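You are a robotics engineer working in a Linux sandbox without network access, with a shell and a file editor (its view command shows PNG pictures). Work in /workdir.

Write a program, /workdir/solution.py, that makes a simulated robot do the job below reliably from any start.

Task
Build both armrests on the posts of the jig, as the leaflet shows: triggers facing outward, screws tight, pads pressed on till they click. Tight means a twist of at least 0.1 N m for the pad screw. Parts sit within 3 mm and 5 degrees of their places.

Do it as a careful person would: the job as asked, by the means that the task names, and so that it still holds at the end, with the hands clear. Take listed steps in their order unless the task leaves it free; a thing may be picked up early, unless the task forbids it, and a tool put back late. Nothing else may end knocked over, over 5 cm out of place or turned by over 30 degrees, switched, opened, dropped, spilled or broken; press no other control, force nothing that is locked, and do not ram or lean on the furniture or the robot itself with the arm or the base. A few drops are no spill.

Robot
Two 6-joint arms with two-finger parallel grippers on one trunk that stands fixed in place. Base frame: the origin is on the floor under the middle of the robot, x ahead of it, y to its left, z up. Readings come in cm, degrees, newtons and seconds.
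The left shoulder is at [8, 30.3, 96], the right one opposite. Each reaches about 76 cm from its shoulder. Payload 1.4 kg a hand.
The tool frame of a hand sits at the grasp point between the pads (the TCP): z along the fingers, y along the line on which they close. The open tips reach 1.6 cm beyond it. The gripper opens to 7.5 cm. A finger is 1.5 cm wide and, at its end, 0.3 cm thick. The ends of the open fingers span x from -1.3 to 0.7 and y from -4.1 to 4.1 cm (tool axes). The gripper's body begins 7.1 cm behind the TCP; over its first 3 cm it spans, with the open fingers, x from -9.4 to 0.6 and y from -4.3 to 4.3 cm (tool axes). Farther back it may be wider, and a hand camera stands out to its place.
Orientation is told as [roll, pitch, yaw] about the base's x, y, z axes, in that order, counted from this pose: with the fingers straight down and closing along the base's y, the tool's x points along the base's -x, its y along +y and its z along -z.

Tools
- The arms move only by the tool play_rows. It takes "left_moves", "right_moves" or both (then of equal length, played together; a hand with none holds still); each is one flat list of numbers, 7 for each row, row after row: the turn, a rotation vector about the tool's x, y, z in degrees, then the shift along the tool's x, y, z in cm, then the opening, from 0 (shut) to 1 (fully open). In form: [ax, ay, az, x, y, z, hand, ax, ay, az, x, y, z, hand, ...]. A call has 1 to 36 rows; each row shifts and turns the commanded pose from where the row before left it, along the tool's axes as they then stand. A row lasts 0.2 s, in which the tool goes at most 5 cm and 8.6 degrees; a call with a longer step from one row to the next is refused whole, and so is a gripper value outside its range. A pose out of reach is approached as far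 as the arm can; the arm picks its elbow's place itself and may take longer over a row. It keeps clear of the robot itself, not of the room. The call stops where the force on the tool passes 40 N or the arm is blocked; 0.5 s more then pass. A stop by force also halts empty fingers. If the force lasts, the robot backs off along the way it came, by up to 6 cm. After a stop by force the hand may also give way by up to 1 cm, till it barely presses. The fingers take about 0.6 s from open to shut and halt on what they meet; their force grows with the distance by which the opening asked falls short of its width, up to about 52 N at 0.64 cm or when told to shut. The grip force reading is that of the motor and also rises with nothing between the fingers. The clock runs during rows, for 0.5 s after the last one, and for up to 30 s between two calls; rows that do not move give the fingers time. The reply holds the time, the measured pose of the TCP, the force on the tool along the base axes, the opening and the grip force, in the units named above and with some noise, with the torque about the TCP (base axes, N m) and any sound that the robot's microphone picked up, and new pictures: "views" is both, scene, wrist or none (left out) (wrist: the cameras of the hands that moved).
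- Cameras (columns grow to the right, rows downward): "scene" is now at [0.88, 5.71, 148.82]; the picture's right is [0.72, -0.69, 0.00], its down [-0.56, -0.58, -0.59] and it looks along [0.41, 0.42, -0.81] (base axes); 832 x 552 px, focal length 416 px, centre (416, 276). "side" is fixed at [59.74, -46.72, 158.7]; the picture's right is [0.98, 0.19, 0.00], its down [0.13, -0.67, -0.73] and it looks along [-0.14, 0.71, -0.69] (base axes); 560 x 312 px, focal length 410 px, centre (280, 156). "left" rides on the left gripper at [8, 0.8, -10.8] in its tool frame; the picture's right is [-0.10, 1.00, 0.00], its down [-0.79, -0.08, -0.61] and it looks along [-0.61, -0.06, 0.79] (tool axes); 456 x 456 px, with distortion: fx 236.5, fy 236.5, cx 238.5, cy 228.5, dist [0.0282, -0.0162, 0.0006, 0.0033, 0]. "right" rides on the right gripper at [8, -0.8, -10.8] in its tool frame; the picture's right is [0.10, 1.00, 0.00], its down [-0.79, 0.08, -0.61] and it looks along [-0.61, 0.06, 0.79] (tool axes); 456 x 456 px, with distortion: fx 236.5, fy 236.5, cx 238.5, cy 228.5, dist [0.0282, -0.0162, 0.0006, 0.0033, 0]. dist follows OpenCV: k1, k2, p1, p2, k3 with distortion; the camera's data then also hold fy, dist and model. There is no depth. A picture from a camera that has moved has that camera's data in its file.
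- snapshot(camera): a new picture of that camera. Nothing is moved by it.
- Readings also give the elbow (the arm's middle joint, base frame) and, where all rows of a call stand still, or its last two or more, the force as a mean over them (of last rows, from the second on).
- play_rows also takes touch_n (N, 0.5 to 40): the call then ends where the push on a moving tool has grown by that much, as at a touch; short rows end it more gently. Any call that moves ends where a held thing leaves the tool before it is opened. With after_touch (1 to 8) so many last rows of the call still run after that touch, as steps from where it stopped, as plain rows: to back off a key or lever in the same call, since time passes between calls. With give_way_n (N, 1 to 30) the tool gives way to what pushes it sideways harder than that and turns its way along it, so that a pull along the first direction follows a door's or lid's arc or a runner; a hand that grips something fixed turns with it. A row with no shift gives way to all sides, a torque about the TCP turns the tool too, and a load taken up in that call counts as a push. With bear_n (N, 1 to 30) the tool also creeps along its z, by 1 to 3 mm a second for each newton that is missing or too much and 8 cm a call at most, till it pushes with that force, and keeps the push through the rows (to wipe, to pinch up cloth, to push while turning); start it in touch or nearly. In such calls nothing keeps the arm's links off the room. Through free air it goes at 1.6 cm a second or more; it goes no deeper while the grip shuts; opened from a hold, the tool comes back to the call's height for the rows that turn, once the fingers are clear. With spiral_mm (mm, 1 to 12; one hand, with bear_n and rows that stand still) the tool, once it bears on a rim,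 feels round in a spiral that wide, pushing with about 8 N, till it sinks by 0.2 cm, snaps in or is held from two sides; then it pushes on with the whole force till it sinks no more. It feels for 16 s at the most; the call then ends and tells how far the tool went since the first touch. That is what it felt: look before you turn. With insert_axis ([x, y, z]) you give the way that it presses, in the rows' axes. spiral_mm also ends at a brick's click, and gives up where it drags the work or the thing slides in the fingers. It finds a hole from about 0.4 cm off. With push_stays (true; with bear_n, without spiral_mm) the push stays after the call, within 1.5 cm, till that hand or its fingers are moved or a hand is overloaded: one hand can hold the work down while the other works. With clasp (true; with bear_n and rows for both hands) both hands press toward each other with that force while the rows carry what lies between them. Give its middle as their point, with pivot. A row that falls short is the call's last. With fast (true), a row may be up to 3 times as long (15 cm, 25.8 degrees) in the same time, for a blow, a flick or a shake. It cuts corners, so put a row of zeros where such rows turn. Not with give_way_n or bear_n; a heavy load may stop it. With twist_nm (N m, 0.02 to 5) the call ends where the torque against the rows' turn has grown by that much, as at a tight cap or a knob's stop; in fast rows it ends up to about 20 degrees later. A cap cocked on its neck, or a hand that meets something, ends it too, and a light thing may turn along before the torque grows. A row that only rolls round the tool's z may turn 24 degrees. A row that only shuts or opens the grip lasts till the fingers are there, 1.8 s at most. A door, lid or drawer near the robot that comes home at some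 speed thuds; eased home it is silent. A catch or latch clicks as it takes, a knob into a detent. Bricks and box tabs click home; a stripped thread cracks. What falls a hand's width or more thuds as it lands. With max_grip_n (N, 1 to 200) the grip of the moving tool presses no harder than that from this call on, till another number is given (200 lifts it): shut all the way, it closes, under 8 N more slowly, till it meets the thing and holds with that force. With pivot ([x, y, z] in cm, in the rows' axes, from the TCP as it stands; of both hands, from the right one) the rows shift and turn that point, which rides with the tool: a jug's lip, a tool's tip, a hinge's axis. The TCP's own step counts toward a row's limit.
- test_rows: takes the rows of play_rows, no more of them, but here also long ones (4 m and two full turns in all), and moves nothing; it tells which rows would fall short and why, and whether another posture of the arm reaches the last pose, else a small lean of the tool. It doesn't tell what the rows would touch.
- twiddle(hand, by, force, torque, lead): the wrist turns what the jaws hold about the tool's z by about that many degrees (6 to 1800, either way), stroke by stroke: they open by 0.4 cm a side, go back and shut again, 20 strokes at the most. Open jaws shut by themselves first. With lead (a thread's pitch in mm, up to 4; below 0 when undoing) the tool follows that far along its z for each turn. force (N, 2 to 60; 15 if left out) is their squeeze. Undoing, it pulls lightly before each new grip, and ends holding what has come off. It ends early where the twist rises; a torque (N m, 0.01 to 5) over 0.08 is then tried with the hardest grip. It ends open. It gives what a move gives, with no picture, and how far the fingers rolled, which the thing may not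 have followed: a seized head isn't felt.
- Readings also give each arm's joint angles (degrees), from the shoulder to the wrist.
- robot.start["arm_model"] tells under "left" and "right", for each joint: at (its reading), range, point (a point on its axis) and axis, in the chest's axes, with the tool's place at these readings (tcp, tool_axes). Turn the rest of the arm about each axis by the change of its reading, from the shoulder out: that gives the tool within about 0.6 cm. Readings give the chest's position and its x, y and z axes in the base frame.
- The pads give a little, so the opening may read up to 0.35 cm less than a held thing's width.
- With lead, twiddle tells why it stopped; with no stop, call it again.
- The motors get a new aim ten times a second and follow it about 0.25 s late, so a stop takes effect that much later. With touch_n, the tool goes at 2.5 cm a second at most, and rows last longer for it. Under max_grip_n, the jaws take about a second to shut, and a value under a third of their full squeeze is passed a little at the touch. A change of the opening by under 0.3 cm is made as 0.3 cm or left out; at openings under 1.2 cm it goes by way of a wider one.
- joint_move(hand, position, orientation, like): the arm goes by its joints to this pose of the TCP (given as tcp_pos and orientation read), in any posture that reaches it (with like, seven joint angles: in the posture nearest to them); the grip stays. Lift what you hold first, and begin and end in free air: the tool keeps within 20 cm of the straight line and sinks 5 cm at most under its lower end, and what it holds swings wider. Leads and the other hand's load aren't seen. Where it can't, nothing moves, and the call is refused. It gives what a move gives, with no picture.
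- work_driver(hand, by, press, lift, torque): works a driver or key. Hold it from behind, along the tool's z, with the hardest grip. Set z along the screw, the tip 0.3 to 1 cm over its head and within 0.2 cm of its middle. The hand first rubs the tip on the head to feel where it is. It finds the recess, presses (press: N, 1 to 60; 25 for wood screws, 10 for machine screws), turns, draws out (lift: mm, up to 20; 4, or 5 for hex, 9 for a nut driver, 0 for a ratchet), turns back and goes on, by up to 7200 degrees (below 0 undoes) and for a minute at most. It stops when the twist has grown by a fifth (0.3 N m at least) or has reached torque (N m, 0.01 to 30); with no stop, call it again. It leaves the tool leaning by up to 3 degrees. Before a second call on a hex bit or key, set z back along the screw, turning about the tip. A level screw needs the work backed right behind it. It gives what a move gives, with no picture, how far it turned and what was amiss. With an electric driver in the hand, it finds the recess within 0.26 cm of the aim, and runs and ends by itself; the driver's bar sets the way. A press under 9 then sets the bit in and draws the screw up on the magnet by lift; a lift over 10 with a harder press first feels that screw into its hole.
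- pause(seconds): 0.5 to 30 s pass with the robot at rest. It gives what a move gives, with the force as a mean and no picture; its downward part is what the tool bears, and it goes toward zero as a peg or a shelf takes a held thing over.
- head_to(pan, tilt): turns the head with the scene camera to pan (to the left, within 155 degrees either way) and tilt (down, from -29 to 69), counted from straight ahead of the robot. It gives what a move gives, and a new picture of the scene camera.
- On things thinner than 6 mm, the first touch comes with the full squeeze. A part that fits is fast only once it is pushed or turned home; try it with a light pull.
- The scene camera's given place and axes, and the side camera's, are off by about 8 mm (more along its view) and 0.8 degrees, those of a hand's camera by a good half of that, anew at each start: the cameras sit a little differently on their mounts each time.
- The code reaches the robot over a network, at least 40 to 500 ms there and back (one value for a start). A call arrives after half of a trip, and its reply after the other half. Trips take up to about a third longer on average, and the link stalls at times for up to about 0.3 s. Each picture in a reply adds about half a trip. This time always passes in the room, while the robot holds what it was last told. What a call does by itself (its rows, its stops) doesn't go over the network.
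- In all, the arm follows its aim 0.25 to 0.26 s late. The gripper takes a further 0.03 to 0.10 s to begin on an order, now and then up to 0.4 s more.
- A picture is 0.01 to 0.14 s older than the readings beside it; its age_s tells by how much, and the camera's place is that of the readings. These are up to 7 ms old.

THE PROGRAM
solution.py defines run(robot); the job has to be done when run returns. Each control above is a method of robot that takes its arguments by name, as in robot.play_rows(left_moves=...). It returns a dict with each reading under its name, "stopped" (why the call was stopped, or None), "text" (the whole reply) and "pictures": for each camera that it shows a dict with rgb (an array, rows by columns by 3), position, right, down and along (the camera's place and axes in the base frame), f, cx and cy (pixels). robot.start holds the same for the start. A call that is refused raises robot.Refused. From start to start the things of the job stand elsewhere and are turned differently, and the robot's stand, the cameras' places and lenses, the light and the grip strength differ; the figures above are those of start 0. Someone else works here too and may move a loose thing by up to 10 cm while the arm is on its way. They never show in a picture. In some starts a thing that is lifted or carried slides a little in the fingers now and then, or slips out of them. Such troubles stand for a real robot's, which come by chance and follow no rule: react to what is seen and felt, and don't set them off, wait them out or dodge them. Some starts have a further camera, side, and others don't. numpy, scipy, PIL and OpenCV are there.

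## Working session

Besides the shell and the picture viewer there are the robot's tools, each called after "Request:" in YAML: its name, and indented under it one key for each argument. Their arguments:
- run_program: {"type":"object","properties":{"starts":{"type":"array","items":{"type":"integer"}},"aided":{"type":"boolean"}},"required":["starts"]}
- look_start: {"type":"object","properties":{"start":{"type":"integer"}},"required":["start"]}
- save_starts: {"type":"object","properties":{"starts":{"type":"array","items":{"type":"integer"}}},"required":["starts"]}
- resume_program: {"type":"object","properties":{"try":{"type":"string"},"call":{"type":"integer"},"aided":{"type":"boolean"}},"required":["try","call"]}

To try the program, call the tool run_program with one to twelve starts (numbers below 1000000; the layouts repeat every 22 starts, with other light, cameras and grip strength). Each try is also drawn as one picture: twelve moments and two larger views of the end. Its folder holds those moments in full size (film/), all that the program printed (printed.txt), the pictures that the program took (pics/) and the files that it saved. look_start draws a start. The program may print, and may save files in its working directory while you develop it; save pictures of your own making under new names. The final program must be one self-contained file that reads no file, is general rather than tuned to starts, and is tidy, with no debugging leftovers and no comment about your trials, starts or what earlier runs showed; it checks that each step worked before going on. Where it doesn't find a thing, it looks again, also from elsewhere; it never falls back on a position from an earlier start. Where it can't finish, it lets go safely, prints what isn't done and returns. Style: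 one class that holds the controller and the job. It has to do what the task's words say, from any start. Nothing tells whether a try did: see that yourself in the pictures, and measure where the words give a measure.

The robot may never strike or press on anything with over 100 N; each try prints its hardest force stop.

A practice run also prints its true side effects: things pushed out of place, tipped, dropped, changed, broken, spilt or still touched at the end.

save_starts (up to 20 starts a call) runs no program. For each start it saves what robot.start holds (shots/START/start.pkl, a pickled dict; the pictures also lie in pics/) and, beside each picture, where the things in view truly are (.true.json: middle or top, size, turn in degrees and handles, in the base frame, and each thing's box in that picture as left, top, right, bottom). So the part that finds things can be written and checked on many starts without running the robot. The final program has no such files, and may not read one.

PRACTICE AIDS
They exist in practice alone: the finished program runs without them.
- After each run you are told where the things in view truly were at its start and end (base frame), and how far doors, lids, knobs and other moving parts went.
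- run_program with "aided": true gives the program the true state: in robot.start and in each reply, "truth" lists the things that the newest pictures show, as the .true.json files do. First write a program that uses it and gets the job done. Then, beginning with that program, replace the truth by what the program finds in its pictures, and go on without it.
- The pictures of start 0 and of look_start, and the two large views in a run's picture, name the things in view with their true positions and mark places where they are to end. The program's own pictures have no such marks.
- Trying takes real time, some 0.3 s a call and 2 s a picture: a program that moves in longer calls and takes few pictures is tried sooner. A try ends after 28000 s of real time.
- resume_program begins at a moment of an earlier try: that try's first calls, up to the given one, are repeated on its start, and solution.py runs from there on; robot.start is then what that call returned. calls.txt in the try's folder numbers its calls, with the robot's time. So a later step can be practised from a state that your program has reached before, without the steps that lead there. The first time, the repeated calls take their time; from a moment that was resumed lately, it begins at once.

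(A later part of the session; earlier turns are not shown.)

```bash
cd /workdir && head -12 runs/060_start19/notes.txt | cut -c1-250; python3 - <<'E'
from off2 import *
L=pickle.load(open('runs/060_start19/log.pkl','rb'))
for i in range(17,27):
    c,k,d,st=L[i]
    print(i,c,[x for x in k if 'moves' in x],len(k.get('right_moves',[]))//7,d.get('right_tcp_pos'),d.get('right_orientation'),d.get('right_joint angles'),d.get('right_wrist_force'),d.get('stopped'))
print(L[23][2]['text'])
print([ (t['name'],t['centre'],t['size']) for t in L[0][2]['truth']])
E
```

```text
5 camera 1 0.95 [8.17 0.59 -11]
6 camera 1 0.98 [8.12 0.60 -11]
7 camera 1 0.98 [8.08 0.61 -11]
8 camera 1 1.00 [8.05 0.59 -11]
16 camera 1 0.91 [8.39 -1.00 -11]
17 camera 1 0.96 [8.36 -1.04 -11]
18 camera 1 0.97 [8.33 -1.08 -11]
19 camera 1 0.98 [8.32 -1.10 -11]
23 !! stopped stopped in row 34 (right hand): the force on the tool passed its limit at 40 N (the readings are from after the stop); the commanded pose is now the measured one []
23 TROUBLE the right arm was stopped: stopped in row 34 (right hand): the force on the tool passed its limit at 40 N (the readings are from after the stop); the commanded pose is now the measured one
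23   truth 
23 CHECKPOINT setup t=104 real=68
17 play_rows ['right_moves'] 18 [54.04, -16.81, 93.56] [11.8, -40.3, 39.4] [7.7, 32.8, 0.0, 77.8, 39.4, 59.6, -27.7] [2.7, 0.1, 1.3] None
18 play_rows ['right_moves'] 12 [37.14, -8.04, 93.46] [-6.9, -48.7, 29.2] [41.1, -3.6, 0.0, 129.9, 6.7, 105.7, 8.1] [0.8, 0.2, 0.6] None
19 play_rows ['right_moves'] 13 [37.77, 6.27, 92.66] [25.2, -39.4, -33.5] [56.1, 23.6, 0.0, 95.9, 29.0, 124.9, 70.3] [-1.5, -3.3, -0.9] None
20 play_rows ['right_moves'] 13 [52.37, 2.41, 92.79] [30.6, -14.4, -73.6] [37.4, 42.9, 0.0, 62.9, 48.6, 112.4, 101.8] [7.1, 5.2, 0.8] None
21 play_rows ['right_moves'] 12 [47.04, -4.87, 95.94] [53.8, 12.3, -72.9] [26.6, 9.0, 0.0, 126.3, -10.0, 90.5, 105.4] [0.6, 0.8, -0.4] None
22 play_rows ['right_moves'] 11 [46.46, -18.98, 96.07] [48.3, 33.3, -54.6] [-6.5, 18.3, 0.0, 113.1, 19.4, 39.6, 77.3] [-1.1, -0.4, -0.5] None
23 play_rows ['right_moves'] 34 [56.21, 1.17, 95.67] [-23.3, 3.6, 139.6] [35.3, 56.9, 0.0, 30.8, 68.8, 87.6, -104.5] [8.6, 5.7, 1.8] stopped in row 34 (right hand): the force on the tool passed its limit at 40 N (the readings are from after the stop); the commanded pose is now the measured one
24 play_rows ['right_moves'] 36 [-10.94, -70.81, 108.88] [4.3, -40.8, -118.1] [-113.4, 12.8, 0.0, 72.1, 54.1, 88.8, 3.6] [-0.9, -3.1, 3.0] None
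25 play_rows ['right_moves'] 1 [-10.81, -70.72, 108.75] [4.3, -40.7, -118.0] [-113.2, 12.6, 0.0, 72.5, 54.0, 88.9, 3.6] [-0.7, -2.9, 2.1] None
26 head_to [] 0 [-10.8, -70.72, 108.74] [4.3, -40.6, -118.0] [-113.2, 12.6, 0.0, 72.5, 54.0, 88.9, 3.6] [-1.1, -3.1, 1.4] None
time_s: 104.1
left_tcp_pos: [-11.05, 67.05, 108.34]
left_orientation: [-2.2, -34.2, 116.7]
left_wrist_force: [1.1, -1.4, -1.0]
left_mean force: [0.7, -1.62, -0.95]
left_moment: [0.02, 0.02, -0.01]
left_opening: 6.0
left_grasp_force: 0.2
left_joint angles: [-115.5, 11.5, 0.0, 71.9, 62.4, 88.4, 1.0]
left_elbow: [2.92, 36.59, 121.92]
right_tcp_pos: [56.21, 1.17, 95.67]
right_orientation: [-23.3, 3.6, 139.6]
right_wrist_force: [8.6, 5.7, 1.8]
right_mean force: [-17.85, -12.67, -10.9]
right_moment: [-0.04, 0.01, -0.01]
right_opening: 3.19
right_grasp_force: 0.0
right_joint angles: [35.3, 56.9, 0.0, 30.8, 68.8, 87.6, -104.5]
right_elbow: [25.71, -16.09, 110.43]
right joints allow a turn about the tool's z of: [10.0, -10.0]
chest position: [0.0, -0.01, 96.0]
chest axes: [[1.0, 0.0, 0.0], [0.0, 1.0, 0.0], [0.0, 0.0, 1.0]]
head pan, tilt: [-1.6, 55.0]
stops so far: 1, the hardest at 40 N
stopped in row 34 (right hand): the force on the tool passed its limit at 40 N (the readings are from after the stop); the commanded pose is now the measured one
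[('arm column', [49.5, 39.4, 78.2], [3.8, 9.6, 8.4]), ('height trigger', [34.6, 22.5, 74.8], [4.9, 2.4, 1.6]), ('trigger spring', [48.1, -6.7, 74.9], [1.2, 1.2, 1.9]), ('pad plate', [61.2, 22.3, 74.5], [4.0, 14.0, 1.1]), ('arm column', [66.5, 2.7, 78.2], [3.8, 9.6, 8.4]), ('height trigger', [33.0, -0.1, 74.8], [4.9, 2.4, 1.6]), ('trigger spring', [53.7, -45.3, 74.9], [1.2, 1.2, 1.9]), ('pad plate', [48.3, -27.9, 74.5], [4.0, 14.0, 1.1]), ('pad screw', [42.8, 7.9, 74.4], [1.1, 1.1, 1.8]), ('pad screw', [57.1, -20.2, 74.4], [1.1, 1.1, 1.8]), ('arm pad', [64.6, 39.9, 75.4], [5.6, 20.0, 2.8]), ('pad screw', [36.8, -14.0, 74.4], [1.1, 1.1, 1.8]), ('pad screw', [38.6, 18.4, 74.4], [1.1, 1.1, 1.8]), ('arm pad', [49.7, -36.8, 75.4], [5.6, 20.0, 2.8]), ('electric cross screwdriver', [70.0, -18.8, 89.9], [4.2, 4.2, 13.4]), ('cross screwdriver', [70.0, -27.3, 84.1], [3.2, 2.8, 19.0])]
```

View /workdir/shots/19/pics/000_scene.png

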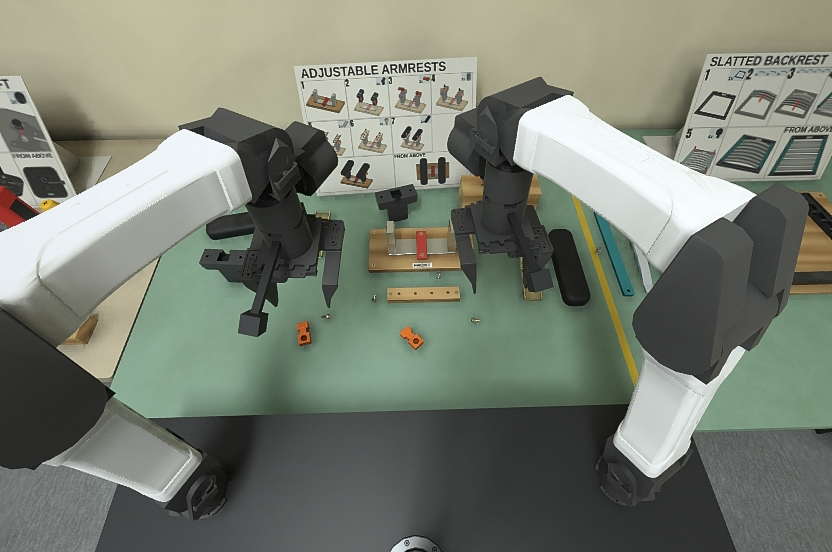

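```bash
cd /workdir && sed -n 1,211p src/a_geo.py | grep -vE '^\s*$' | sed -n '1,30p;75,175p'
```

```text
import itertools
from functools import partial
import cv2
import numpy as np
from scipy.ndimage import median_filter
from scipy.optimize import least_squares
from scipy.spatial import ConvexHull
from scipy.spatial.transform import Rotation
class Record:
    """Named values; two records are equal only if they are the same one."""
    def __init__(self, **values):
        vars(self).update(values)
# ---------------------------------------------------------------- poses (cm, degrees, 4 x 4 matrices)
X, Y, Z = range(3)
TABLE = 74.0
def rot(axis, degrees):
    a = np.radians(np.asarray(degrees, float))
    pose = np.zeros(a.shape + (4, 4)) + np.eye(4)
    i, j = (axis + 1) % 3, (axis + 2) % 3
    pose[..., i, i] = pose[..., j, j] = np.cos(a)
    pose[..., j, i], pose[..., i, j] = np.sin(a), -np.sin(a)
    return pose
def shift(x=0.0, y=0.0, z=0.0):
    p = np.stack(np.broadcast_arrays(x, y, z), -1)
    pose = np.zeros(p.shape[:-1] + (4, 4)) + np.eye(4)
    pose[..., :3, 3] = p
    return pose
def flat(x, y, yaw, z=TABLE):
    return shift(x, y, z) @ rot(Z, yaw)
def inv(pose):
    """Poses of upper arm, forearm, wrist and tool for joint angles q (..., 6)."""
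    side, q = arm.side, np.moveaxis(np.asarray(q, float), -1, 0)
    upper = arm.base @ rot(Z, -side * q[0]) @ shift(x=2) @ rot(Y, q[1])
    fore = upper @ shift(z=26.4) @ rot(Y, q[2])
    wrist = fore @ shift(-6, 0, 24.5) @ rot(Y, q[3])
    tool = wrist @ shift(z=7.4) @ rot(X, side * (90 - q[4])) @ rot(Z, -side * q[5]) @ shift(4.4, 0, 16.63)
    return upper, fore, wrist, tool
def forward(arm, q):
    return link_poses(arm, q)[3]
def inverse(arm, tool):
    """Joint angles for tool poses (..., 4, 4); nan where the arm is too short."""
    side, tool = arm.side, inv(arm.base) @ tool
    wrist = apply(tool, [-4.4, 0, -16.63])
    heading = np.degrees(np.arctan2(wrist[..., 1], wrist[..., 0]))
    local = rot(Z, -heading) @ tool
    pitch = np.degrees(np.arctan2(local[..., 0, 2], local[..., 2, 2])) % 360
    lean = -np.degrees(np.arcsin(np.clip(local[..., 1, 2], -1, 1)))
    roll = yaw_of(rot(X, -lean) @ rot(Y, -pitch) @ local)
    out = np.hypot(wrist[..., 0], wrist[..., 1]) - 2 - 7.4 * np.sin(np.radians(pitch))
    up = wrist[..., 2] - 7.4 * np.cos(np.radians(pitch))
    upper, fore = 26.4, np.hypot(6, 24.5)
    cosine = (out ** 2 + up ** 2 - upper ** 2 - fore ** 2) / (2 * upper * fore)
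    bend = np.arccos(np.where(abs(cosine) <= 1, cosine, np.nan))
    shoulder = np.degrees(np.arctan2(out, up) - np.arctan2(fore * np.sin(bend), upper + fore * np.cos(bend)))
    elbow = np.degrees(bend + np.arctan2(6, 24.5))
    return np.stack([-side * heading, shoulder, elbow, pitch - shoulder - elbow, 90 - side * lean, -side * roll], -1)
def joint_torques(arm, q, point, force):
    """Torques (N m) at the joints from a force at a point of the tool."""
    spots = apply(forward(arm, q + NUDGES), point)
    return (spots[1:] - spots[0]) @ force / np.radians(1)
def joint_room(q):
    """Degrees left to the nearest joint limit or to the straight elbow; negative if out of reach."""
    room = np.minimum(q - LIMITS[:, 0], LIMITS[:, 1] - q) - [0, 0, 8, 0, 0, 0]
    return np.nan_to_num(room.min(-1), nan=-99)
def beads(a, b, count, radius):
    return np.c_[np.linspace(a, b, count), np.full(count, radius)]
def finger_beads():
    """Points on one shut finger; its thickness grows along y."""
    levels = np.r_[1.55, 1.1, np.arange(0.8, -1.4, -0.3), -1.8, -3.3, -4.5, -5.1, -6.6]
    known = [-5.1, -4.5, -3.3, -1.8, -0.9, 0, 1.55]
    backs = np.interp(levels, known, [-9.4, -7, -5, -3.3, -2.5, -1.75, -0.45])
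    thick = np.interp(levels, known, [2.2, 2.0, 1.55, 1.1, 0.8, 0.55, 0.3])
    return np.vstack([beads([0.65, y, z], [back, y, z], int(2 + (0.65 - back) / 2.2), np.clip(-0.15 * (z + 1.5), 0, 0.7))
                      for z, back, t in zip(levels, backs, thick) for y in (0, t)])
FINGER = finger_beads()
GRIPPER = np.vstack([beads([x, -3.4, -7.9], [x, 3.4, -7.9], 4, 1.1) for x in (-0.3, -3, -5.8, -8.6)] + [
    beads([-4.4, 0, -11], [-4.4, 0, -17.5], 3, 3.4), beads([-8.4, -1, -10], [-8.4, 1, -10], 2, 1.5),
    beads([0, 0, -12.1], [6, 0, -12.1], 4, 1.0), beads([8.7, -0.6, -12], [8.7, 0.6, -12], 2, 1.9)])
PALM = GRIPPER + [0, 0, 0, 0.8]
BULK = np.vstack([GRIPPER] + [beads([x, -y, z], [x, y, z], 2, 0) for x, y, z in ((0.7, 4.1, 1.6), (0.7, 6, -5.1), (-9.4, 6, -5.1))])
ARM = [beads([0, 0, 8], [0, 0, 26.4], 4, 4.8), beads([-5, 0, 4], [-6, 0, 24.5], 5, 4.6),
       np.vstack([beads([0, 0, 4], [0, 0, 7.4], 2, 4.5), beads([-4.5, 0, 7.4], [-7.4, 0, 7.4], 2, 4.2), [-3, 0, 3, 4]])]
def hand_beads(opening):
    finger = FINGER + [0, opening / 2, 0, 0]
    return np.vstack([finger, finger * [1, -1, 1, 1], PALM])
def place_beads(pose, spheres):
    centres = apply(pose, spheres[:, :3])
    return np.concatenate([centres, np.broadcast_to(spheres[:, 3:], centres.shape[:-1] + (1,))], -1)
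def altitude(tool):
    """How high the lowest part of a hand is over the table."""
    return (apply(tool, BULK[:, :3])[..., 2] - BULK[:, 3]).min(-1) - TABLE
def box_gap(spheres, frames, halves):
    """Least gap between spheres (..., n, 4) and boxes, given by inverse poses and half sizes."""
    gap = np.full(spheres.shape[:-2], 99.0)
    low, high = spheres.reshape(-1, 4).min(0), spheres.reshape(-1, 4).max(0)
    for frame, half in zip(frames, halves):
        centre = -frame[:3, 3] @ frame[:3, :3]
        reach = half @ abs(frame[:3, :3]) + high[3] + 4
        if (centre + reach > low[:3]).all() and (centre - reach < high[:3]).all():
            d = abs(spheres[..., :3] @ frame[:3, :3].T + frame[:3, 3]) - half
            gap = np.minimum(gap, (norm(np.maximum(d, 0)) + np.minimum(d.max(-1), 0) - spheres[..., 3]).min(-1))
    return gap
def pinch(x, y, low, heading, tilt):
    """A tool pose with a level closing line, the fingertips over (x, y) and their lowest corner at low."""
    pose = rot(Z, heading) @ rot(Y, -tilt) @ FINGERS_DOWN
    middle = apply(pose, [0.1, 0, 1.1])
    lowest = apply(pose, [[0.65, 0, 1.55], [-0.45, 0, 1.55]])[:, 2].min()
    return shift(x - middle[0], y - middle[1], low - lowest) @ pose
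```

```bash
cd /workdir && awk '$1>=750 && $1<=770' runs/060_start19/notes.txt | grep -v settle | cut -c1-200; python3 - <<'E'
from off2 import *
L=pickle.load(open('runs/060_start19/log.pkl','rb'))
for i in range(753,770):
    c,k,d,st=L[i]
    print(i,c,len(k.get('right_moves',[]))//7,d.get('right_tcp_pos'),d.get('right_joint angles'),fmt(st['right']['aim']-st['right']['read']),d.get('right_wrist_force'),d.get('right_opening'),(d.get('stopped') or '')[:20])
print(L[763][2]['text'][-500:])
E
```

```text
751 measured [21 0.86 4.00 1.00 24 0.75 18 1.00] [-0.03 -0.00 0.04 0.44 -0.88 -0.14] [0.02 -0.02 0.01 0.01 0.05 -0.04] [-0.01 0.01 -0.01 -0.00 -0.02 -0.02] [-0.01 -0.03 -0.05 0.14 -0.02 0.23]
751 hover [0.06 -0.06 2.02] [0.08 -1.10 -2.28]
752   probe 1.18 1.14 0 [-0.24 -0.12] 0.98
752 probed [-0.01 0.06 0.88]
752 down [-0.01 0.06 0.88]
756 inspected [17 0.76 10 0.50] [0.03 0.05 -0.02 2.87 -0.66 0.10]
756 INSERTED screw 0.67 [0.11 0.66]
756   truth col(55.6 4.0 81.7 y91 t0) tri(55.6 -11.4 85.1 y-89 t0) spr(55.6 4.0 85.8 y124 t0) pla(55.6 3.9 86.4 y-88 t0) col(55.6 -10.0 81.7 y-89 t0) tri(55.6 5.3 85.1 y91 t0) spr(55.6 -10.0 85.8 y172
756 CHECKPOINT 0756 t=2260 real=1981
758 driver 3.12 [155 0.87 229 0.98] [0.09 -0.05 0.01 -0.05 0.05 0.20] [0.06 0.00 0.03 -0.17 -0.27 0.26]
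762 gripped [-0.08 0.02 -0.02 -0.10 -0.27 -0.08] 4.18
763 !! stopped stopped in row 10 (right hand): the arm was blocked; the commanded pose is now the measured one []
764 !! stopped stopped in row 2 (right hand): the arm was blocked; the commanded pose is now the measured one []
764 TROUBLE the right arm was stopped: stopped in row 2 (right hand): the arm was blocked; the commanded pose is now the measured one
764   truth col(55.6 4.0 81.7 y91 t0) tri(55.6 -11.4 85.1 y-89 t0) spr(55.6 4.0 85.8 y124 t0) pla(55.6 3.9 86.4 y-88 t0) col(55.6 -10.0 81.7 y-89 t0) tri(55.6 5.3 85.1 y91 t0) spr(55.6 -10.0 85.8 y172
764 CHECKPOINT 0764 t=2287 real=2000
766 !! stopped stopped in row 8 (right hand): the arm was blocked; the commanded pose is now the measured one []
767 !! stopped stopped in row 1 (right hand): the arm was blocked; the commanded pose is now the measured one []
767 TROUBLE the right arm was stopped: stopped in row 1 (right hand): the arm was blocked; the commanded pose is now the measured one
767   truth col(55.6 4.0 81.7 y91 t0) tri(55.6 -11.4 85.1 y-89 t0) spr(55.6 4.0 85.8 y124 t0) pla(55.6 3.9 86.4 y-88 t0) col(55.6 -10.0 81.7 y-89 t0) tri(55.6 5.3 85.1 y91 t0) spr(55.6 -10.0 85.8 y172
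767 CHECKPOINT 0767 t=2293 real=2007
768 !! stopped stopped in row 9 (right hand): the arm was blocked; the commanded pose is now the measured one []
769 !! stopped stopped in row 2 (right hand): the arm was blocked; the commanded pose is now the measured one []
769 TROUBLE the right arm was stopped: stopped in row 2 (right hand): the arm was blocked; the commanded pose is now the measured one
769   truth col(55.6 4.0 81.7 y91 t0) tri(55.6 -11.4 85.1 y-89 t0) spr(55.6 4.0 85.8 y124 t0) pla(55.6 3.9 86.4 y-88 t0) col(55.6 -10.0 81.7 y-89 t0) tri(55.6 5.3 85.1 y91 t0) spr(55.6 -10.0 85.8 y172
769 CHECKPOINT 0769 t=2297 real=2012
769 HALTED
769 END t=2297 real=2012 cpu=232
753 play_rows 3 [50.16, 6.06, 90.23] [42.7, 38.9, 0.0, 80.3, 16.5, 109.9, 32.4] [-0.11 0.02 0.20 0.26 0.13 -0.05] [1.1, 0.2, 0.2] 1.86 
754 play_rows 13 [50.26, 6.1, 93.7] [42.7, 37.3, 0.0, 75.0, 23.1, 110.0, 32.4] [-0.11 -0.19 0.05 0.30 -0.13 -0.12] [-1.7, -1.7, -0.8] 1.86 
755 snapshot 0 None None [-0.11 -0.19 0.05 0.30 -0.13 -0.12] None None 
756 snapshot 0 None None [-0.11 -0.19 0.05 0.30 -0.13 -0.12] None None 
757 play_rows 0 [50.27, 6.12, 93.74] [42.7, 37.3, 0.0, 74.9, 23.2, 110.0, 32.4] [-0.11 -0.21 0.16 0.23 -0.10 -0.11] [-2.4, -0.7, -0.7] 1.86 
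758 play_rows 16 [63.19, -17.86, 93.78] [14.4, 32.0, 0.0, 94.4, -8.7, 101.7, 12.2] [-0.25 -0.39 0.09 -0.01 0.05 -0.23] [1.8, 0.2, 0.1] 7.49 
759 play_rows 13 [68.39, -18.32, 91.02] [12.6, 44.7, 0.0, 80.1, -7.7, 100.6, 10.9] [-0.03 0.14 -0.02 0.32 -0.23 0.09] [0.5, -0.4, 0.6] 7.49 
760 play_rows 8 [68.15, -18.29, 90.69] [12.6, 44.6, 0.0, 80.4, -7.3, 100.3, 11.2] [0.01 0.15 -0.34 0.02 0.15 -0.08] [-0.5, 0.1, -1.0] 7.49 
761 play_rows 8 [68.3, -18.24, 90.86] [12.6, 44.7, 0.0, 80.4, -7.8, 100.4, 10.9] [-0.05 0.09 -0.27 0.00 0.01 0.11] [0.9, -0.3, -1.1] 7.49 
762 play_rows 3 [68.31, -18.25, 90.86] [12.6, 44.7, 0.0, 80.3, -7.8, 100.3, 10.9] [-0.02 0.07 -0.22 -0.02 0.07 0.01] [1.8, 0.1, -1.4] 4.18 
763 play_rows 10 [68.33, -18.24, 91.47] [12.6, 44.3, 0.0, 79.4, -6.3, 100.4, 11.2] [0.00 0.00 0.00 0.00 0.00 0.00] [0.3, 0.5, -1.9] 4.18 stopped in row 10 (r
764 play_rows 2 [68.33, -18.25, 91.48] [12.6, 44.3, 0.0, 79.4, -6.3, 100.4, 11.1] [0.00 0.00 0.00 0.00 0.00 0.00] [1.5, -0.1, -1.7] 4.18 stopped in row 2 (ri
765 play_rows 9 [68.41, -18.22, 93.51] [12.7, 42.8, 0.0, 77.4, -3.2, 100.5, 11.0] [-0.04 -1.74 -1.40 -3.54 0.25 0.22] [3.3, 0.8, -4.4] 4.18 
766 play_rows 8 [68.26, -18.25, 95.37] [12.6, 41.4, 0.0, 75.1, 0.9, 100.4, 11.1] [0.00 0.00 0.00 0.00 0.00 0.00] [0.7, -0.3, -2.0] 4.18 stopped in row 8 (ri
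767 play_rows 1 [68.25, -18.24, 95.33] [12.6, 41.4, 0.0, 75.2, 0.8, 100.4, 11.1] [0.00 0.00 0.00 0.00 0.00 0.00] [0.9, -0.3, -1.4] 4.18 stopped in row 1 (ri
768 play_rows 9 [68.21, -18.25, 96.83] [12.7, 40.9, 0.0, 72.4, 4.6, 100.5, 11.0] [0.00 0.00 0.00 0.00 0.00 0.00] [0.0, -0.8, -0.8] 4.18 stopped in row 9 (ri
769 play_rows 2 [68.19, -18.21, 96.78] [12.7, 40.9, 0.0, 72.4, 4.6, 100.6, 11.0] [0.00 0.00 0.00 0.00 0.00 0.00] [1.0, 0.2, -1.0] 4.18 stopped in row 2 (ri
nt: [0.03, -0.08, 0.03]
right_opening: 4.18
right_grasp_force: 56.3
right_joint angles: [12.6, 44.3, 0.0, 79.4, -6.3, 100.4, 11.2]
right_elbow: [25.9, -25.51, 114.89]
right joints allow a turn about the tool's z of: [100.0, -130.0]
chest position: [0.01, -0.01, 96.0]
chest axes: [[1.0, 0.0, -0.0001], [0.0, 1.0, 0.0], [0.0001, 0.0, 1.0]]
head pan, tilt: [-5.8, 55.0]
stops so far: 2, the hardest at 40 N
stopped in row 10 (right hand): the arm was blocked; the commanded pose is now the measured one
```

```bash
cd /workdir && cat > blk.py <<'E'
from off2 import *
import sys
nom={h:Record(side=s,base=shift(6,30*s,96)) for h,s in SIDES.items()}
for run in sys.argv[1:]:
    L=pickle.load(open('runs/%s/log.pkl'%run,'rb'));ok=[];bad=[]
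    for i in range(2,len(L)):
        c,k,d,st=L[i]
        for h in nom:
            if h+'_moves' in k and h in L[i-1][3]:
                T=forward(nom[h],L[i-1][3][h]['aim']);rows=np.reshape(k[h+'_moves'],(-1,7));n=len(rows)
                s=d.get('stopped') or ''
                if 'blocked' in s: n=int(s.split()[3])
                for r in rows[:n]: T=T@from_step(np.r_[r[3:6],r[:3]])
                e=to_step(inv(forward(nom[h],st[h]['read']))@T);dq=inverse(nom[h],T)-st[h]['read']
                rec=(round(norm(e[:3]),2),round(norm(e[3:]),1),round(abs(dq).max(),1),i,n,len(rows),st[h]['held'])
                if 'blocked' in s: bad.append(rec+(s[30:75],))
                elif not s: ok.append(rec)
    print(run,'OK max pos',[tuple(map(str,x)) for x in sorted(ok,key=lambda r:r[0])[-3:]]);print('  max ang',[' '.join(map(str,x)) for x in sorted(ok,key=lambda r:r[1])[-3:]])
    for b in bad[:8]: print('   blocked',*b)
E
python3 blk.py 060_start19 060_start20 060_start12 060_start17 060_start7 2>&1 | cut -c1-230
```

```text
060_start19 OK max pos [('99.24', '140.5', '143.4', '87', '1', '1', 'None'), ('100.04', '142.6', '150.6', '100', '5', '5', 'None'), ('110.95', '168.5', '159.7', '270', '13', '13', 'None')]
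  max ang ['84.36 157.7 121.9 76 2 2 None', '38.24 167.4 149.6 257 2 2 None', '110.95 168.5 159.7 270 13 13 None']
   blocked 5.03 7.4 3.9 763 10 10 driver : the arm was blocked; the commanded pose is 
   blocked 4.9 7.3 3.8 764 2 2 driver  the arm was blocked; the commanded pose is n
   blocked 4.67 7.5 4.4 766 8 8 driver  the arm was blocked; the commanded pose is n
   blocked 4.71 7.5 4.3 767 1 1 driver  the arm was blocked; the commanded pose is n
   blocked 4.94 7.5 3.9 768 9 9 driver  the arm was blocked; the commanded pose is n
   blocked 5.0 7.6 4.0 769 2 2 driver  the arm was blocked; the commanded pose is n
060_start20 OK max pos [('100.77', '73.5', '159.1', '149', '2', '2', 'None'), ('101.02', '178.7', '168.0', '334', '7', '7', 'None'), ('102.01', '93.4', '145.9', '814', '3', '3', 'None')]
  max ang ['83.87 173.8 171.8 941 8 8 None', '7.7 175.3 109.5 551 1 1 None', '101.02 178.7 168.0 334 7 7 None']
   blocked 10.56 20.1 13.1 735 1 1 driver  the arm was blocked; the commanded pose is n
   blocked 9.9 18.8 12.3 738 1 1 driver  the arm was blocked; the commanded pose is n
060_start12 OK max pos [('105.93', '126.3', '144.9', '228', '7', '7', 'None'), ('107.87', '124.5', '160.2', '105', '8', '8', 'None'), ('107.88', '102.3', '150.8', '775', '6', '6', 'None')]
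  max ang ['4.88 154.9 200.8 244 5 5 None', '90.77 159.9 162.5 55 6 6 None', '91.33 177.8 175.0 313 3 3 None']
   blocked 12.89 22.0 12.6 942 6 6 None  the arm was blocked (hand on something outsi
   blocked 15.08 25.7 14.6 945 6 6 None  the arm was blocked (hand on something outsi
   blocked 17.59 30.2 17.2 948 6 6 None  the arm was blocked (hand on something outsi
060_start17 OK max pos [('99.5', '140.9', '146.1', '35', '6', '6', 'None'), ('99.68', '140.4', '146.7', '37', '3', '3', 'None'), ('106.24', '150.4', '144.3', '826', '5', '5', 'None')]
  max ang ['91.4 152.1 168.0 262 4 4 None', '88.17 155.1 169.4 200 5 5 None', '90.05 173.4 163.8 153 2 2 None']
   blocked 7.6 13.4 8.7 686 2 2 driver  the arm was blocked; the commanded pose is n
   blocked 6.76 11.8 7.6 687 2 2 driver  the arm was blocked; the commanded pose is n
   blocked 7.3 12.8 7.7 725 1 1 driver  the arm was blocked; the commanded pose is n
   blocked 7.31 13.2 8.3 761 1 1 driver  the arm was blocked; the commanded pose is n
060_start7 OK max pos [('99.5', '175.2', 'nan', '566', '6', '6', 'None'), ('102.83', '137.0', '165.2', '536', '7', '7', 'None'), ('106.02', '114.3', '141.2', '778', '4', '4', 'None')]
  max ang ['84.95 153.8 170.5 375 1 1 None', '91.95 163.9 151.2 332 3 3 None', '99.5 175.2 nan 566 6 6 None']
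```

```bash
cd /workdir && cat > blk.py <<'E'
from off2 import *
import sys
nom={h:Record(side=s,base=shift(6,30*s,96)) for h,s in SIDES.items()}
for run in sys.argv[1:]:
    L=pickle.load(open('runs/%s/log.pkl'%run,'rb'));out=[]
    for i in range(2,len(L)):
        c,k,d,st=L[i]
        for h in nom:
            if h+'_moves' in k and h in L[i-1][3] and st[h]['held']=='driver' and len(k[h+'_moves'])<36*7 and len(L[i-1][1].get(h+'_moves',[]))<36*7:
                T=forward(nom[h],L[i-1][3][h]['aim']);rows=np.reshape(k[h+'_moves'],(-1,7));n=len(rows)
                s=d.get('stopped') or ''
                if 'blocked' in s: n=int(s.split()[3])
                for r in rows[:n]: T=T@from_step(np.r_[r[3:6],r[:3]])
                e=to_step(inv(forward(nom[h],st[h]['read']))@T);mv=norm(to_step(inv(forward(nom[h],st[h]['read']))@forward(nom[h],L[i-1][3][h]['read']))[:3])
                out.append((round(norm(e[:3]),2),round(norm(e[3:]),1),round(mv,2),i,n,len(rows),round(norm(rows[n-1,3:6]),2),'B' if s else ''))
    ok=[o for o in out if not o[-1]]
    print(run,len(ok),'median',np.median([o[:2] for o in ok],0) if ok else '')
    print('  ok:',' | '.join(' '.join(map(str,x)) for x in sorted(ok)[-6:]))
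    print('  B:',' | '.join(' '.join(map(str,x)) for x in sorted(o for o in out if o[-1])[:6]))
E
python3 blk.py 060_start19 060_start20 060_start12 060_start17 060_start7 060_start15 2>&1 | cut -c1-300
```

```text
060_start19 1 median [4.43 6.7 ]
  ok: 4.43 6.7 2.03 765 9 9 0.0 
  B: 4.67 7.5 1.87 766 8 8 0.0 B | 4.71 7.5 0.04 767 1 1 4.67 B | 4.9 7.3 0.01 764 2 2 2.46 B | 4.94 7.5 1.5 768 9 9 0.0 B | 5.0 7.6 0.07 769 2 2 2.48 B | 5.03 7.4 0.61 763 10 10 0.0 B
060_start20 140 median [3.98 6.8 ]
  ok: 9.62 18.0 0.03 723 1 1 0.67  | 9.83 18.6 0.03 725 1 1 0.22  | 9.84 18.7 0.0 729 1 1 0.0  | 9.84 18.7 0.01 727 1 1 0.0  | 9.85 18.7 0.0 731 1 1 0.0  | 9.87 18.8 0.01 733 1 1 0.0 
  B: 9.9 18.8 0.67 738 1 1 0.0 B | 10.56 20.1 0.68 735 1 1 0.0 B
060_start12 95 median [4.41 7.2 ]
  ok: 7.22 12.6 0.09 762 1 1 0.5  | 7.45 12.7 0.28 703 2 2 2.89  | 7.61 12.7 0.18 705 1 1 0.49  | 7.64 12.5 0.04 709 1 1 0.13  | 7.64 12.5 0.08 707 1 1 0.19  | 7.64 13.5 0.05 741 1 1 0.74 
  B: 
060_start17 90 median [4.12 7.1 ]
  ok: 6.63 12.0 0.09 795 1 1 0.32  | 6.64 11.9 0.09 797 1 1 0.25  | 6.73 12.2 0.14 799 1 1 0.23  | 6.88 12.3 0.32 759 2 2 2.64  | 6.92 12.0 0.28 721 2 2 2.68  | 7.05 12.2 0.11 723 1 1 0.46 
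  B: 6.76 11.8 0.11 687 2 2 3.35 B | 7.3 12.8 0.19 725 1 1 0.3 B | 7.31 13.2 0.23 761 1 1 0.52 B | 7.6 13.4 0.35 686 2 2 2.89 B
060_start7 89 median [3.92 6.7 ]
  ok: 6.53 11.6 0.09 738 1 1 0.32  | 6.62 12.0 0.1 740 1 1 0.19  | 6.84 11.8 0.27 706 2 2 2.62  | 6.95 11.6 0.13 710 1 1 0.22  | 6.96 11.7 0.12 708 1 1 0.42  | 7.03 11.9 0.2 712 1 1 0.28 
  B: 
060_start15 109 median [4.05 6.8 ]
  ok: 6.87 12.2 0.01 974 1 1 0.14  | 6.88 11.8 0.04 1016 1 1 0.14  | 6.95 13.2 0.02 1051 1 1 0.7  | 7.21 11.9 0.28 942 2 2 2.78  | 7.35 12.3 0.18 944 1 1 0.45  | 7.44 12.4 0.08 946 1 1 0.33 
  B: 
```

```bash
cd /workdir && cat > blk2.py <<'E'
from off2 import *
import sys
from multiprocessing import Pool
nom={h:Record(side=s,base=shift(6,30*s,96)) for h,s in SIDES.items()}
def one(run):
    try: L=pickle.load(open(run+'/log.pkl','rb'))
    except Exception: return []
    out=[]
    for i in range(2,len(L)):
        c,k,d,st=L[i]
        for h in nom:
            if h+'_moves' in k and h in L[i-1][3] and len(k[h+'_moves'])<36*7 and len(L[i-1][1].get(h+'_moves',[]))<36*7 and not L[i-1][2].get('stopped'):
                T=forward(nom[h],L[i-1][3][h]['aim']);rows=np.reshape(k[h+'_moves'],(-1,7));n=len(rows)
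                s=d.get('stopped') or ''
                if 'blocked' in s: n=int(s.split()[3])
                elif s: continue
                for r in rows[:n]: T=T@from_step(np.r_[r[3:6],r[:3]])
                R=forward(nom[h],st[h]['read']);e=T[:3,3]-R[:3,3];ang=norm(to_step(inv(R)@T)[3:])
                if norm(e)>2.5 and norm(e)<25: out.append(dict(run=run[5:],i=i,e=e,ang=ang,f=np.array(d[h+'_wrist_force']),b=bool(s),held=st[h]['held'],n=n,N=len(rows),q=st[h]['read'],dq=inverse(nom[h],T)-st[h]['read'],dt=d['time_s']-(L[i-1][2].get('time_s') or np.nan),s=s))
    return out
if __name__=='__main__':
    runs=[r for r in sorted(glob.glob('runs/0[56]*')) if int(r[5:8])>=54]
    A=sum(Pool(4).map(one,runs),[]);pickle.dump(A,open('/tmp/blk.pkl','wb'));print(len(A))
E
timeout 500 python3 blk2.py; python3 - <<'E'
import pickle,numpy as np
np.set_printoptions(precision=1,suppress=True,linewidth=200)
A=pickle.load(open('/tmp/blk.pkl','rb'));n=np.linalg.norm
def sh(a): print(a['run'],a['i'],'%.2f %.1f'%(n(a['e']),a['ang']),a['e'],a['f'],a['dq'],a['held'],a['n'],a['N'],'dt%.1f'%a['dt'],a['s'][50:70])
print('blocked');[sh(a) for a in A if a['b']][:40]
up=[a for a in A if not a['b'] and a['e'][2]>0 and a['held']=='driver'];print('ok up',len(up));[sh(a) for a in sorted(up,key=lambda a:-n(a['e']))[:10]]
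E
```

```text
1056
blocked
054_start1 638 7.61 13.5 [-3.3 -1.3 -6.7] [0.3 1.5 0.3] [-0.1  3.1  2.3  8.2 -0.4  0.1] driver 2 2 dt1.7 ; the commanded pose
054_start16 627 6.54 11.0 [1.  0.5 6.4] [-0.4  0.  -1.7] [-0.2 -2.7 -0.3 -8.   0.1 -0.2] driver 15 15 dt4.2 d; the commanded pos
054_start3 405 3.74 6.0 [-2.6 -0.5 -2.6] [0.1 0.4 2.2] [ 0.   4.3  2.4 -0.9 -0.7 -0.7] None 4 8 dt1.6 (forearm on somethin
054_start3 411 4.06 10.3 [-3.8 -1.3 -0.8] [1.7 1.1 1.5] [ 1.4  3.3  1.6  5.2 -0.4 -0.6] None 4 8 dt1.6 (forearm on somethin
054_start8 892 13.09 15.1 [ -4.8  -2.  -12. ] [ 0.6 -0.3  5. ] [-0.1 11.8  5.2 -1.9 -0.1 -0. ] None 6 6 dt2.3  (hand on something 
054_start8 916 13.04 14.9 [ -4.7  -1.7 -12. ] [1.3 0.7 3.5] [ 0.  11.9  5.  -2.  -0.4  0. ] None 6 6 dt2.2  (hand on something 
056_start32 906 7.77 14.3 [-3.  -2.1 -6.9] [ 0.6 -0.2  0.5] [-0.   3.3  1.7  9.3  0.3  0.1] driver 2 2 dt1.5 ; the commanded pose
059_start22 76 12.54 19.1 [ -5.7   1.7 -11. ] [ 3.9 -1.5  0.8] [ 0.   3.4  4.1 10.9 -0.3 -2.3] None 2 2 dt1.4 (hand on something o
060_start12 942 12.89 22.0 [ -6.9  -2.9 -10.5] [0.7 1.1 2. ] [ 0.   6.1  3.3 12.6 -0.3  0.2] None 6 6 dt2.5  (hand on something 
060_start12 945 15.08 25.7 [ -8.1  -3.5 -12.2] [-0.1 -0.2  0.6] [-0.   7.9  3.2 14.6 -0.4  0. ] None 6 6 dt2.4  (hand on something 
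060_start12 948 17.59 30.2 [ -9.8  -4.3 -14. ] [-0.6 -0.6  1.5] [-0.1  9.2  3.8 17.2 -0.5 -0.2] None 6 6 dt2.5  (hand on something 
060_start17 686 7.60 13.4 [-2.9 -1.6 -6.8] [-0.1  0.5  0.3] [ 0.1  3.2  1.5  8.7 -0.5  0.4] driver 2 2 dt1.6 ; the commanded pose
060_start17 725 7.30 12.8 [-2.7 -1.9 -6.5] [ 1.8  0.4 -0.5] [ 0.1  3.2  2.   7.7  0.6 -0.3] driver 1 1 dt1.4 ; the commanded pose
060_start17 761 7.31 13.2 [-3.2 -1.2 -6.5] [1.5 1.3 0.2] [-0.1  3.2  1.6  8.3 -0.   0.1] driver 1 1 dt1.6 ; the commanded pose
060_start19 763 5.03 7.4 [1.5 0.2 4.8] [ 0.3  0.5 -1.9] [-0.  -2.1 -1.5 -3.9  0.3 -0.2] driver 10 10 dt3.0 d; the commanded pos
060_start19 766 4.67 7.5 [1.5 0.2 4.4] [ 0.7 -0.3 -2. ] [-0.  -1.6 -1.5 -4.4  0.4  0. ] driver 8 8 dt2.7 ; the commanded pose
060_start20 735 10.56 20.1 [-4.3 -3.2 -9.1] [0.3 0.5 0.6] [-0.3  4.5  2.5 13.1  0.2 -0.5] driver 1 1 dt1.3 ; the commanded pose
060_start20 738 9.90 18.8 [-3.9 -3.  -8.6] [0.3 0.1 1.2] [-0.2  4.2  2.3 12.3  0.2 -0.4] driver 1 1 dt1.2 ; the commanded pose
ok up 767
056_start32 995 5.57 8.3 [1.6 0.2 5.3] [ 2.7 -0.3 -2.6] [-0.  -2.5 -1.4 -4.3  0.4 -0.1] driver 6 6 dt1.8 
060_start12 721 5.56 8.7 [1.2 0.6 5.4] [ 1.   0.3 -4.4] [ 0.1 -2.3 -2.3 -4.1 -0.1  0. ] driver 8 8 dt2.4 
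056_start32 996 5.42 8.3 [1.6 0.2 5.2] [-0.6  0.5 -3. ] [-0.  -2.3 -1.4 -4.6  0.4 -0.1] driver 6 6 dt1.8 
060_start17 810 5.36 8.2 [1.6 0.2 5.1] [ 1.7  0.5 -3.1] [-0.  -2.2 -1.5 -4.4  0.2 -0.1] driver 8 8 dtnan 
060_start12 722 5.33 8.4 [1.3 0.6 5.1] [-0.8  0.2 -3.5] [ 0.  -2.  -2.4 -4.  -0.   0.1] driver 8 8 dt2.3 
060_start12 819 5.31 8.0 [ 1.4 -0.1  5.1] [-4.7 -0.5 -4.5] [-0.  -1.8 -1.8 -4.4  0.2  0.2] driver 8 8 dtnan 
060_start17 811 5.28 8.1 [1.5 0.2 5. ] [-3.4 -0.9 -4.2] [-0.  -2.3 -1.4 -4.4  0.2 -0.1] driver 8 8 dt2.4 
060_start20 844 5.18 7.8 [1.9 0.1 4.8] [-9.8 -1.2 -4. ] [-0.1 -0.9 -3.5 -3.3  0.2  0.3] driver 13 13 dt3.4 
060_start12 826 5.13 8.0 [ 1.5 -0.   4.9] [-8.  -0.2 -3.9] [-0.  -1.7 -1.7 -4.6  0.  -0. ] driver 6 6 dtnan 
060_start12 823 5.11 7.6 [1.3 0.  4.9] [-4.2  0.8 -4.1] [ 0.  -1.9 -1.6 -4.   0.  -0.1] driver 8 8 dtnan 
```

```bash
cd /workdir && awk '$1>=670 && $1<=790' runs/060_start20/notes.txt | grep -E " run|bit|TIGHT|stopped|out " | cut -c1-110 | head -50; grep -E "TROUBLE" runs/060_start20/notes.txt | cut -c1-150;  awk '$1>=120 && $1<=150' runs/060_start20/notes.txt | grep -v settle | cut -c1-220
```

```text
670   run 11.00 [-0.01 0.26 -0.38] 0.01 [1.3, 0.4, 6.0]
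672   run 11.00 [-0.05 0.28 -0.62] 0.03 [1.4, 0.7, 5.9]
674   run 11.00 [0.11 0.28 -0.72] 0.40 [2.3, 0.2, 8.3]
676 !! stopped None ['heard: click']
676   run 11.00 [0.16 0.29 -0.73] 0.37 [1.6, 0.4, 9.3]
680 run True [-0.22 0.20 -0.22] [-0.02, -0.05, -0.02]
681   out [0.10 0.23 2.57]
707 bit [-0.11 0.06 0.54]
710   run 11.00 [0.22 1.28 -0.83] 0.02 [0.1, 0.5, 6.9]
712   run 11.00 [0.59 1.00 -0.80] 0.01 [1.1, 0.7, 7.5]
714   run 11.75 [0.66 1.00 -0.82] 0.01 [0.1, 1.0, 7.2]
716   run 12.50 [0.73 0.84 -0.90] 0.05 [-0.1, 0.3, 7.9]
718   run 12.50 [0.70 0.77 -0.91] 0.04 [-0.1, 0.1, 7.3]
720   run 13.25 [0.70 0.78 -0.97] 0.02 [0.7, 1.5, 7.8]
722   run 14.00 [0.69 0.80 -1.03] 0.00 [1.3, 1.8, 9.0]
724   run 14.75 [0.58 0.72 -1.08] -0.02 [0.0, 1.7, 9.6]
726   run 15.00 [0.52 0.55 -1.08] -0.02 [0.4, 0.6, 10.6]
728   run 15.00 [0.53 0.52 -1.09] 0.00 [0.4, 0.1, 10.8]
730   run 15.00 [0.53 0.50 -1.09] -0.02 [0.3, 0.8, 12.0]
732   run 15.00 [0.54 0.47 -1.06] -0.02 [0.2, 1.6, 11.2]
734   run 15.00 [0.56 0.45 -1.05] 0.01 [1.8, 2.7, 7.3]
735 !! stopped stopped in row 1 (right hand): the arm was blocked; the commanded pose is now the measured one 
737   run 14.25 [0.53 0.41 -1.04] 0.00 [-0.6, -0.7, 10.8]
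738 !! stopped stopped in row 1 (right hand): the arm was blocked; the commanded pose is now the measured one 
740   run 13.50 [0.53 0.37 -0.98] 0.01 [-0.7, 0.0, 7.8]
744 run False [0.78 -0.29 -0.27] [0.02, 0.02, 0.01]
745   out [0.73 -0.27 1.83]
756 bit [-0.10 0.15 0.15]
763 bit [-0.08 0.21 0.28]
774 bit [-0.03 0.11 0.48]
777   run 11.00 [0.04 0.40 -0.63] 0.19 [2.3, 0.7, 5.5]
779 !! stopped None ['heard: click']
779   run 11.00 [0.06 0.38 -0.70] 0.28 [3.1, 0.2, 9.1]
783 run True [0.06 -0.01 -0.11] [-0.03, -0.05, -0.01]
784   out [0.11 0.26 2.07]
784 TIGHT 1 3.60
126 TROUBLE the trigger is no longer where it was
146 TROUBLE a straight move is out of reach
147 TROUBLE the trigger is not in the fingers
121 inspected [126 0.92 77 0.90] [-0.04 0.06 0.04 1.50 0.69 -0.07]
121 INSERTED trigger 0.91 [0.10 0.07]
121   truth col(55.6 -1.0 81.7 y90 t0) col(55.6 -15.0 81.7 y-90 t0) tri(55.5 0.3 85.1 y90 t0)
121 CHECKPOINT 0121 t=352 real=300
123 stock [47 6.32] [('tri', 47, 6, 0.75)]
123 MOVE trigger [47 6.38] right 4.48 (-1, 'trigger') False [44 74 35 69 118 86] [14 38 82 34 98 16]
126 pre-grasp [0.44] [0.17 -0.26 0.00] [0.02 0.01 -0.01 -0.02 0.07 0.00]
126 TROUBLE the trigger is no longer where it was
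126   truth col(55.6 -1.0 81.7 y90 t0) col(55.6 -15.0 81.7 y-90 t0) tri(55.5 0.3 85.1 y90 t0)
126 CHECKPOINT 0126 t=382 real=322
129 stock [51 -7.69] [('pad', 48, 40, 0.75), ('pad', 45, -44, 0.69), ('pla', 39, 17, 0.78), ('pla', 54, -28, 0.65), ('tri', 48, 6, 0.66), ('scr', 43, -25, 0.49), ('scr', 42, -20, 0.56), ('scr', 25, -29, 0.6), ('scr', 23,
129   truth col(55.6 -1.0 81.7 y90 t0) col(55.6 -15.0 81.7 y-90 t0) tri(55.5 0.3 85.1 y90 t0)
129 CHECKPOINT 0129 t=392 real=337
130 stock [48 6.26] [('tri', 47, 6, 0.73)]
130 MOVE trigger [47 6.38] right 4.99 (-1, 'trigger') False [44 75 35 69 118 86] [14 38 82 34 98 16]
133 pre-grasp [0.87] [0.31 0.24 0.02] [0.09 -0.02 0.17 0.00 0.01 -0.00]
146 gripped [0.52 -0.47 0.80 1.13 -0.59 -0.73] 0.03 0.00
146 TROUBLE a straight move is out of reach
146   truth col(55.6 -1.0 81.7 y90 t0) col(55.6 -15.0 81.7 y-90 t0) tri(55.5 0.3 85.1 y90 t0)
146 CHECKPOINT 0146 t=451 real=372
147 TROUBLE the trigger is not in the fingers
147   truth col(55.6 -1.0 81.7 y90 t0) col(55.6 -15.0 81.7 y-90 t0) tri(55.5 0.3 85.1 y90 t0)
147 CHECKPOINT 0147 t=453 real=374
150 stock [51 -7.69] [('pad', 48, 40, 0.75), ('pad', 45, -44, 0.7), ('pla', 39, 17, 0.78), ('pla', 54, -28, 0.66), ('tri', 47, 6, 0.66), ('scr', 43, -25, 0.49), ('scr', 23, -22, 0.57), ('scr', 42, -20, 0.56), ('scr', 37,
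150   truth col(55.6 -1.0 81.7 y90 t0) col(55.6 -15.0 81.7 y-90 t0) tri(55.5 0.3 85.1 y90 t0)
150 CHECKPOINT 0150 t=464 real=385
```

```bash
cd /workdir && python3 - <<'E'
from off2 import *
print(LIMITS.T, PARKED)
L=pickle.load(open('runs/060_start18/log.pkl','rb'))
for i in (311,312,487,488):
    c,k,d,st=L[i]
    print(i,c,len(k.get('left_moves',[]))//7,d.get('left_tcp_pos'),d.get('left_joint angles'),fmt(L[i-1][3]['left']['aim']),[l for l in d['text'].split('\n') if 'reach' in l])
    if 'left_moves' in k:
        nom=Record(side=1,base=shift(6,30,96));T=forward(nom,L[i-1][3]['left']['aim']);Q=[]
        for r in np.reshape(k['left_moves'],(-1,7)): T=T@from_step(np.r_[r[3:6],r[:3]]);Q.append(inverse(nom,T))
        print('   ',fmt(np.min(Q,0)),fmt(np.max(Q,0)),fmt(Q[-1]))
E
awk '($1>=300 && $1<=312) || ($1>=480 && $1<=488) || ($1>=140 && $1<=165)' runs/060_start18/notes.txt | grep -vE "settle|truth|CHECK" | cut -c1-200
```

```text
[[-140.  -85.   16.  -85.    5. -115.]
 [ 165.  115.  172.   85.  175.  115.]] [-115.   12.   72.   62.   90.    0.]
311 play_rows 3 [24.14, 49.22, 80.56] [-47.5, 6.3, 0.0, 141.3, 14.1, 87.4, -5.2] [-48 5.80 141 14 87 -5.44] []
    [-48 5.80 141 14 87 -5.44] [-48 5.80 141 14 87 -5.44] [-48 5.80 141 14 87 -5.44]
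312 play_rows 10 [24.44, 49.33, 79.07] [-47.3, 9.6, 0.0, 142.2, 9.7, 87.1, -5.3] [-47 6.30 141 14 87 -5.18] ["left hand out of reach, approached as far as the arm can: row 2 (row 2: the arm would meet the robot's body; short by 0.3 cm and 1.0 degrees)"]
    [-47 8.70 142 5.24 87 -5.65] [-47 13 144 12 88 -3.75] [-47 12 143 6.14 87 -4.75]
487 play_rows 21 [27.89, 37.93, 81.61] [-35.5, 35.5, 0.0, 110.6, 59.1, 72.7, 18.3] [0.97 33 75 53 105 44] []
    [-52 10 79 57 73 12] [-2.26 37 111 79 102 60] [-35 36 111 60 73 18]
488 play_rows 13 [19.32, 42.01, 80.61] [-43.9, 34.4, 0.0, 117.1, 58.9, 89.0, 3.8] [-35 36 111 60 73 18] ["left hand out of reach, approached as far as the arm can: row 4 (row 4: the arm would meet the robot's body; short by 0.9 cm and 1.0 degrees)"]
    [-49 33 112 53 79 2.42] [-25 37 125 61 91 13] [-25 37 124 53 84 7.42]
141 stock [51 -22] []
142 stock [37 -7.51] []
144 stock [26 6.57] [('scr', 28, 12, 0.57)]
145 stock [75 39] []
146 stock [59 24] [('pla', 68, 18, 0.55), ('spr', 51, 22, 0.57)]
147 stock [23 26] [('scr', 20, 34, 0.58)]
149 stock [54 -1.77] [('pad', 64, 0, 0.68), ('scr', 52, 6, 0.6)]
151 stock [41 8.07] [('tri', 52, 13, 0.78), ('scr', 52, 6, 0.6)]
152 stock [24 82] []
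153 stock [38 56] [('pla', 35, 59, 0.8)]
154 stock [66 25] [('pla', 68, 18, 0.55), ('scr', 70, 29, 0.47)]
157 stock [67 -12] [('pad', 64, 0, 0.62)]
159 stock [73 41] []
160 stock [58 45] []
161 stock [41 31] []
162 stock [25 57] [('pla', 34, 58, 0.68), ('spr', 24, 49, 0.52)]
162 TROUBLE no column was found
164 stock [44 34] [('pad', 64, 0, 0.62), ('pla', 34, 58, 0.68), ('pla', 68, 18, 0.55), ('tri', 26, 40, 0.83), ('tri', 52, 13, 0.78), ('scr', 20, 34, 0.58), ('scr', 28, 12, 0.57), ('scr', 52, 6, 0.6), 
301 measured [139 0.92 54 0.81 12 0.92 29 0.86] [0.00 0.00 -0.00 -0.01 -0.08 -0.03] [-0.00 -0.02 -0.01 0.03 0.05 -0.01] [-0.01 0.02 -0.00 0.01 0.01 -0.02] [0.05 0.01 -0.02 -0.19 0.01 -0.04]
301 hover [0.11 0.05 1.95] [-0.53 0.19 -0.02]
302   probe 0.66 0.82 0 [0.33 0.06] 0.97
302 probed [-0.00 -0.05 1.13]
302 down [-0.00 -0.05 1.13]
306 inspected [125 0.96 64 0.89] [-0.01 -0.02 0.03 -0.18 0.34 0.26]
306 INSERTED trigger 0.94 [0.03 0.05]
309 stock [24 49] [('spr', 24, 49, 0.71)]
309 MOVE spring [24 49] left 1.44 (-1, 'spring') False [-47 13 144 6.39 89 -5.28] [-2.66 41 72 52 93 12]
310 pre-grasp [0.92 0.92] [0.21 0.11 0.00] [0.02 0.00 0.01 0.01 0.01 -0.00]
312 TROUBLE the left arm was stopped: out of reach
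480 measured [151 0.99 129 0.90 27 1.00 28 0.57] [0.01 0.00 -0.03 0.06 0.07 0.02] [-0.01 0.01 -0.01 -0.02 0.00 0.06] [-0.01 0.05 -0.01 0.01 0.02 -0.01] [0.04 0.01 -0.07 -0.17 0.01 0.17]
480 hover [0.02 -0.05 0.34] [0.63 -0.36 -0.40]
480 down [0.02 -0.05 0.34]
484 inspected [172 0.98 154 0.86] [-0.01 -0.03 0.06 -0.19 -0.12 -0.35]
484 INSERTED plate 0.92 [0.05 0.07]
487 stock [20 34] [('scr', 20, 34, 0.63)]
487 MOVE screw [20 34] left 13.45 None False [-24 43 124 48 85 7.68] [21 55 93 49 58 61]
488 TROUBLE the left arm was stopped: out of reach
488 HALTED
488 END t=1678 real=1363 cpu=174
```

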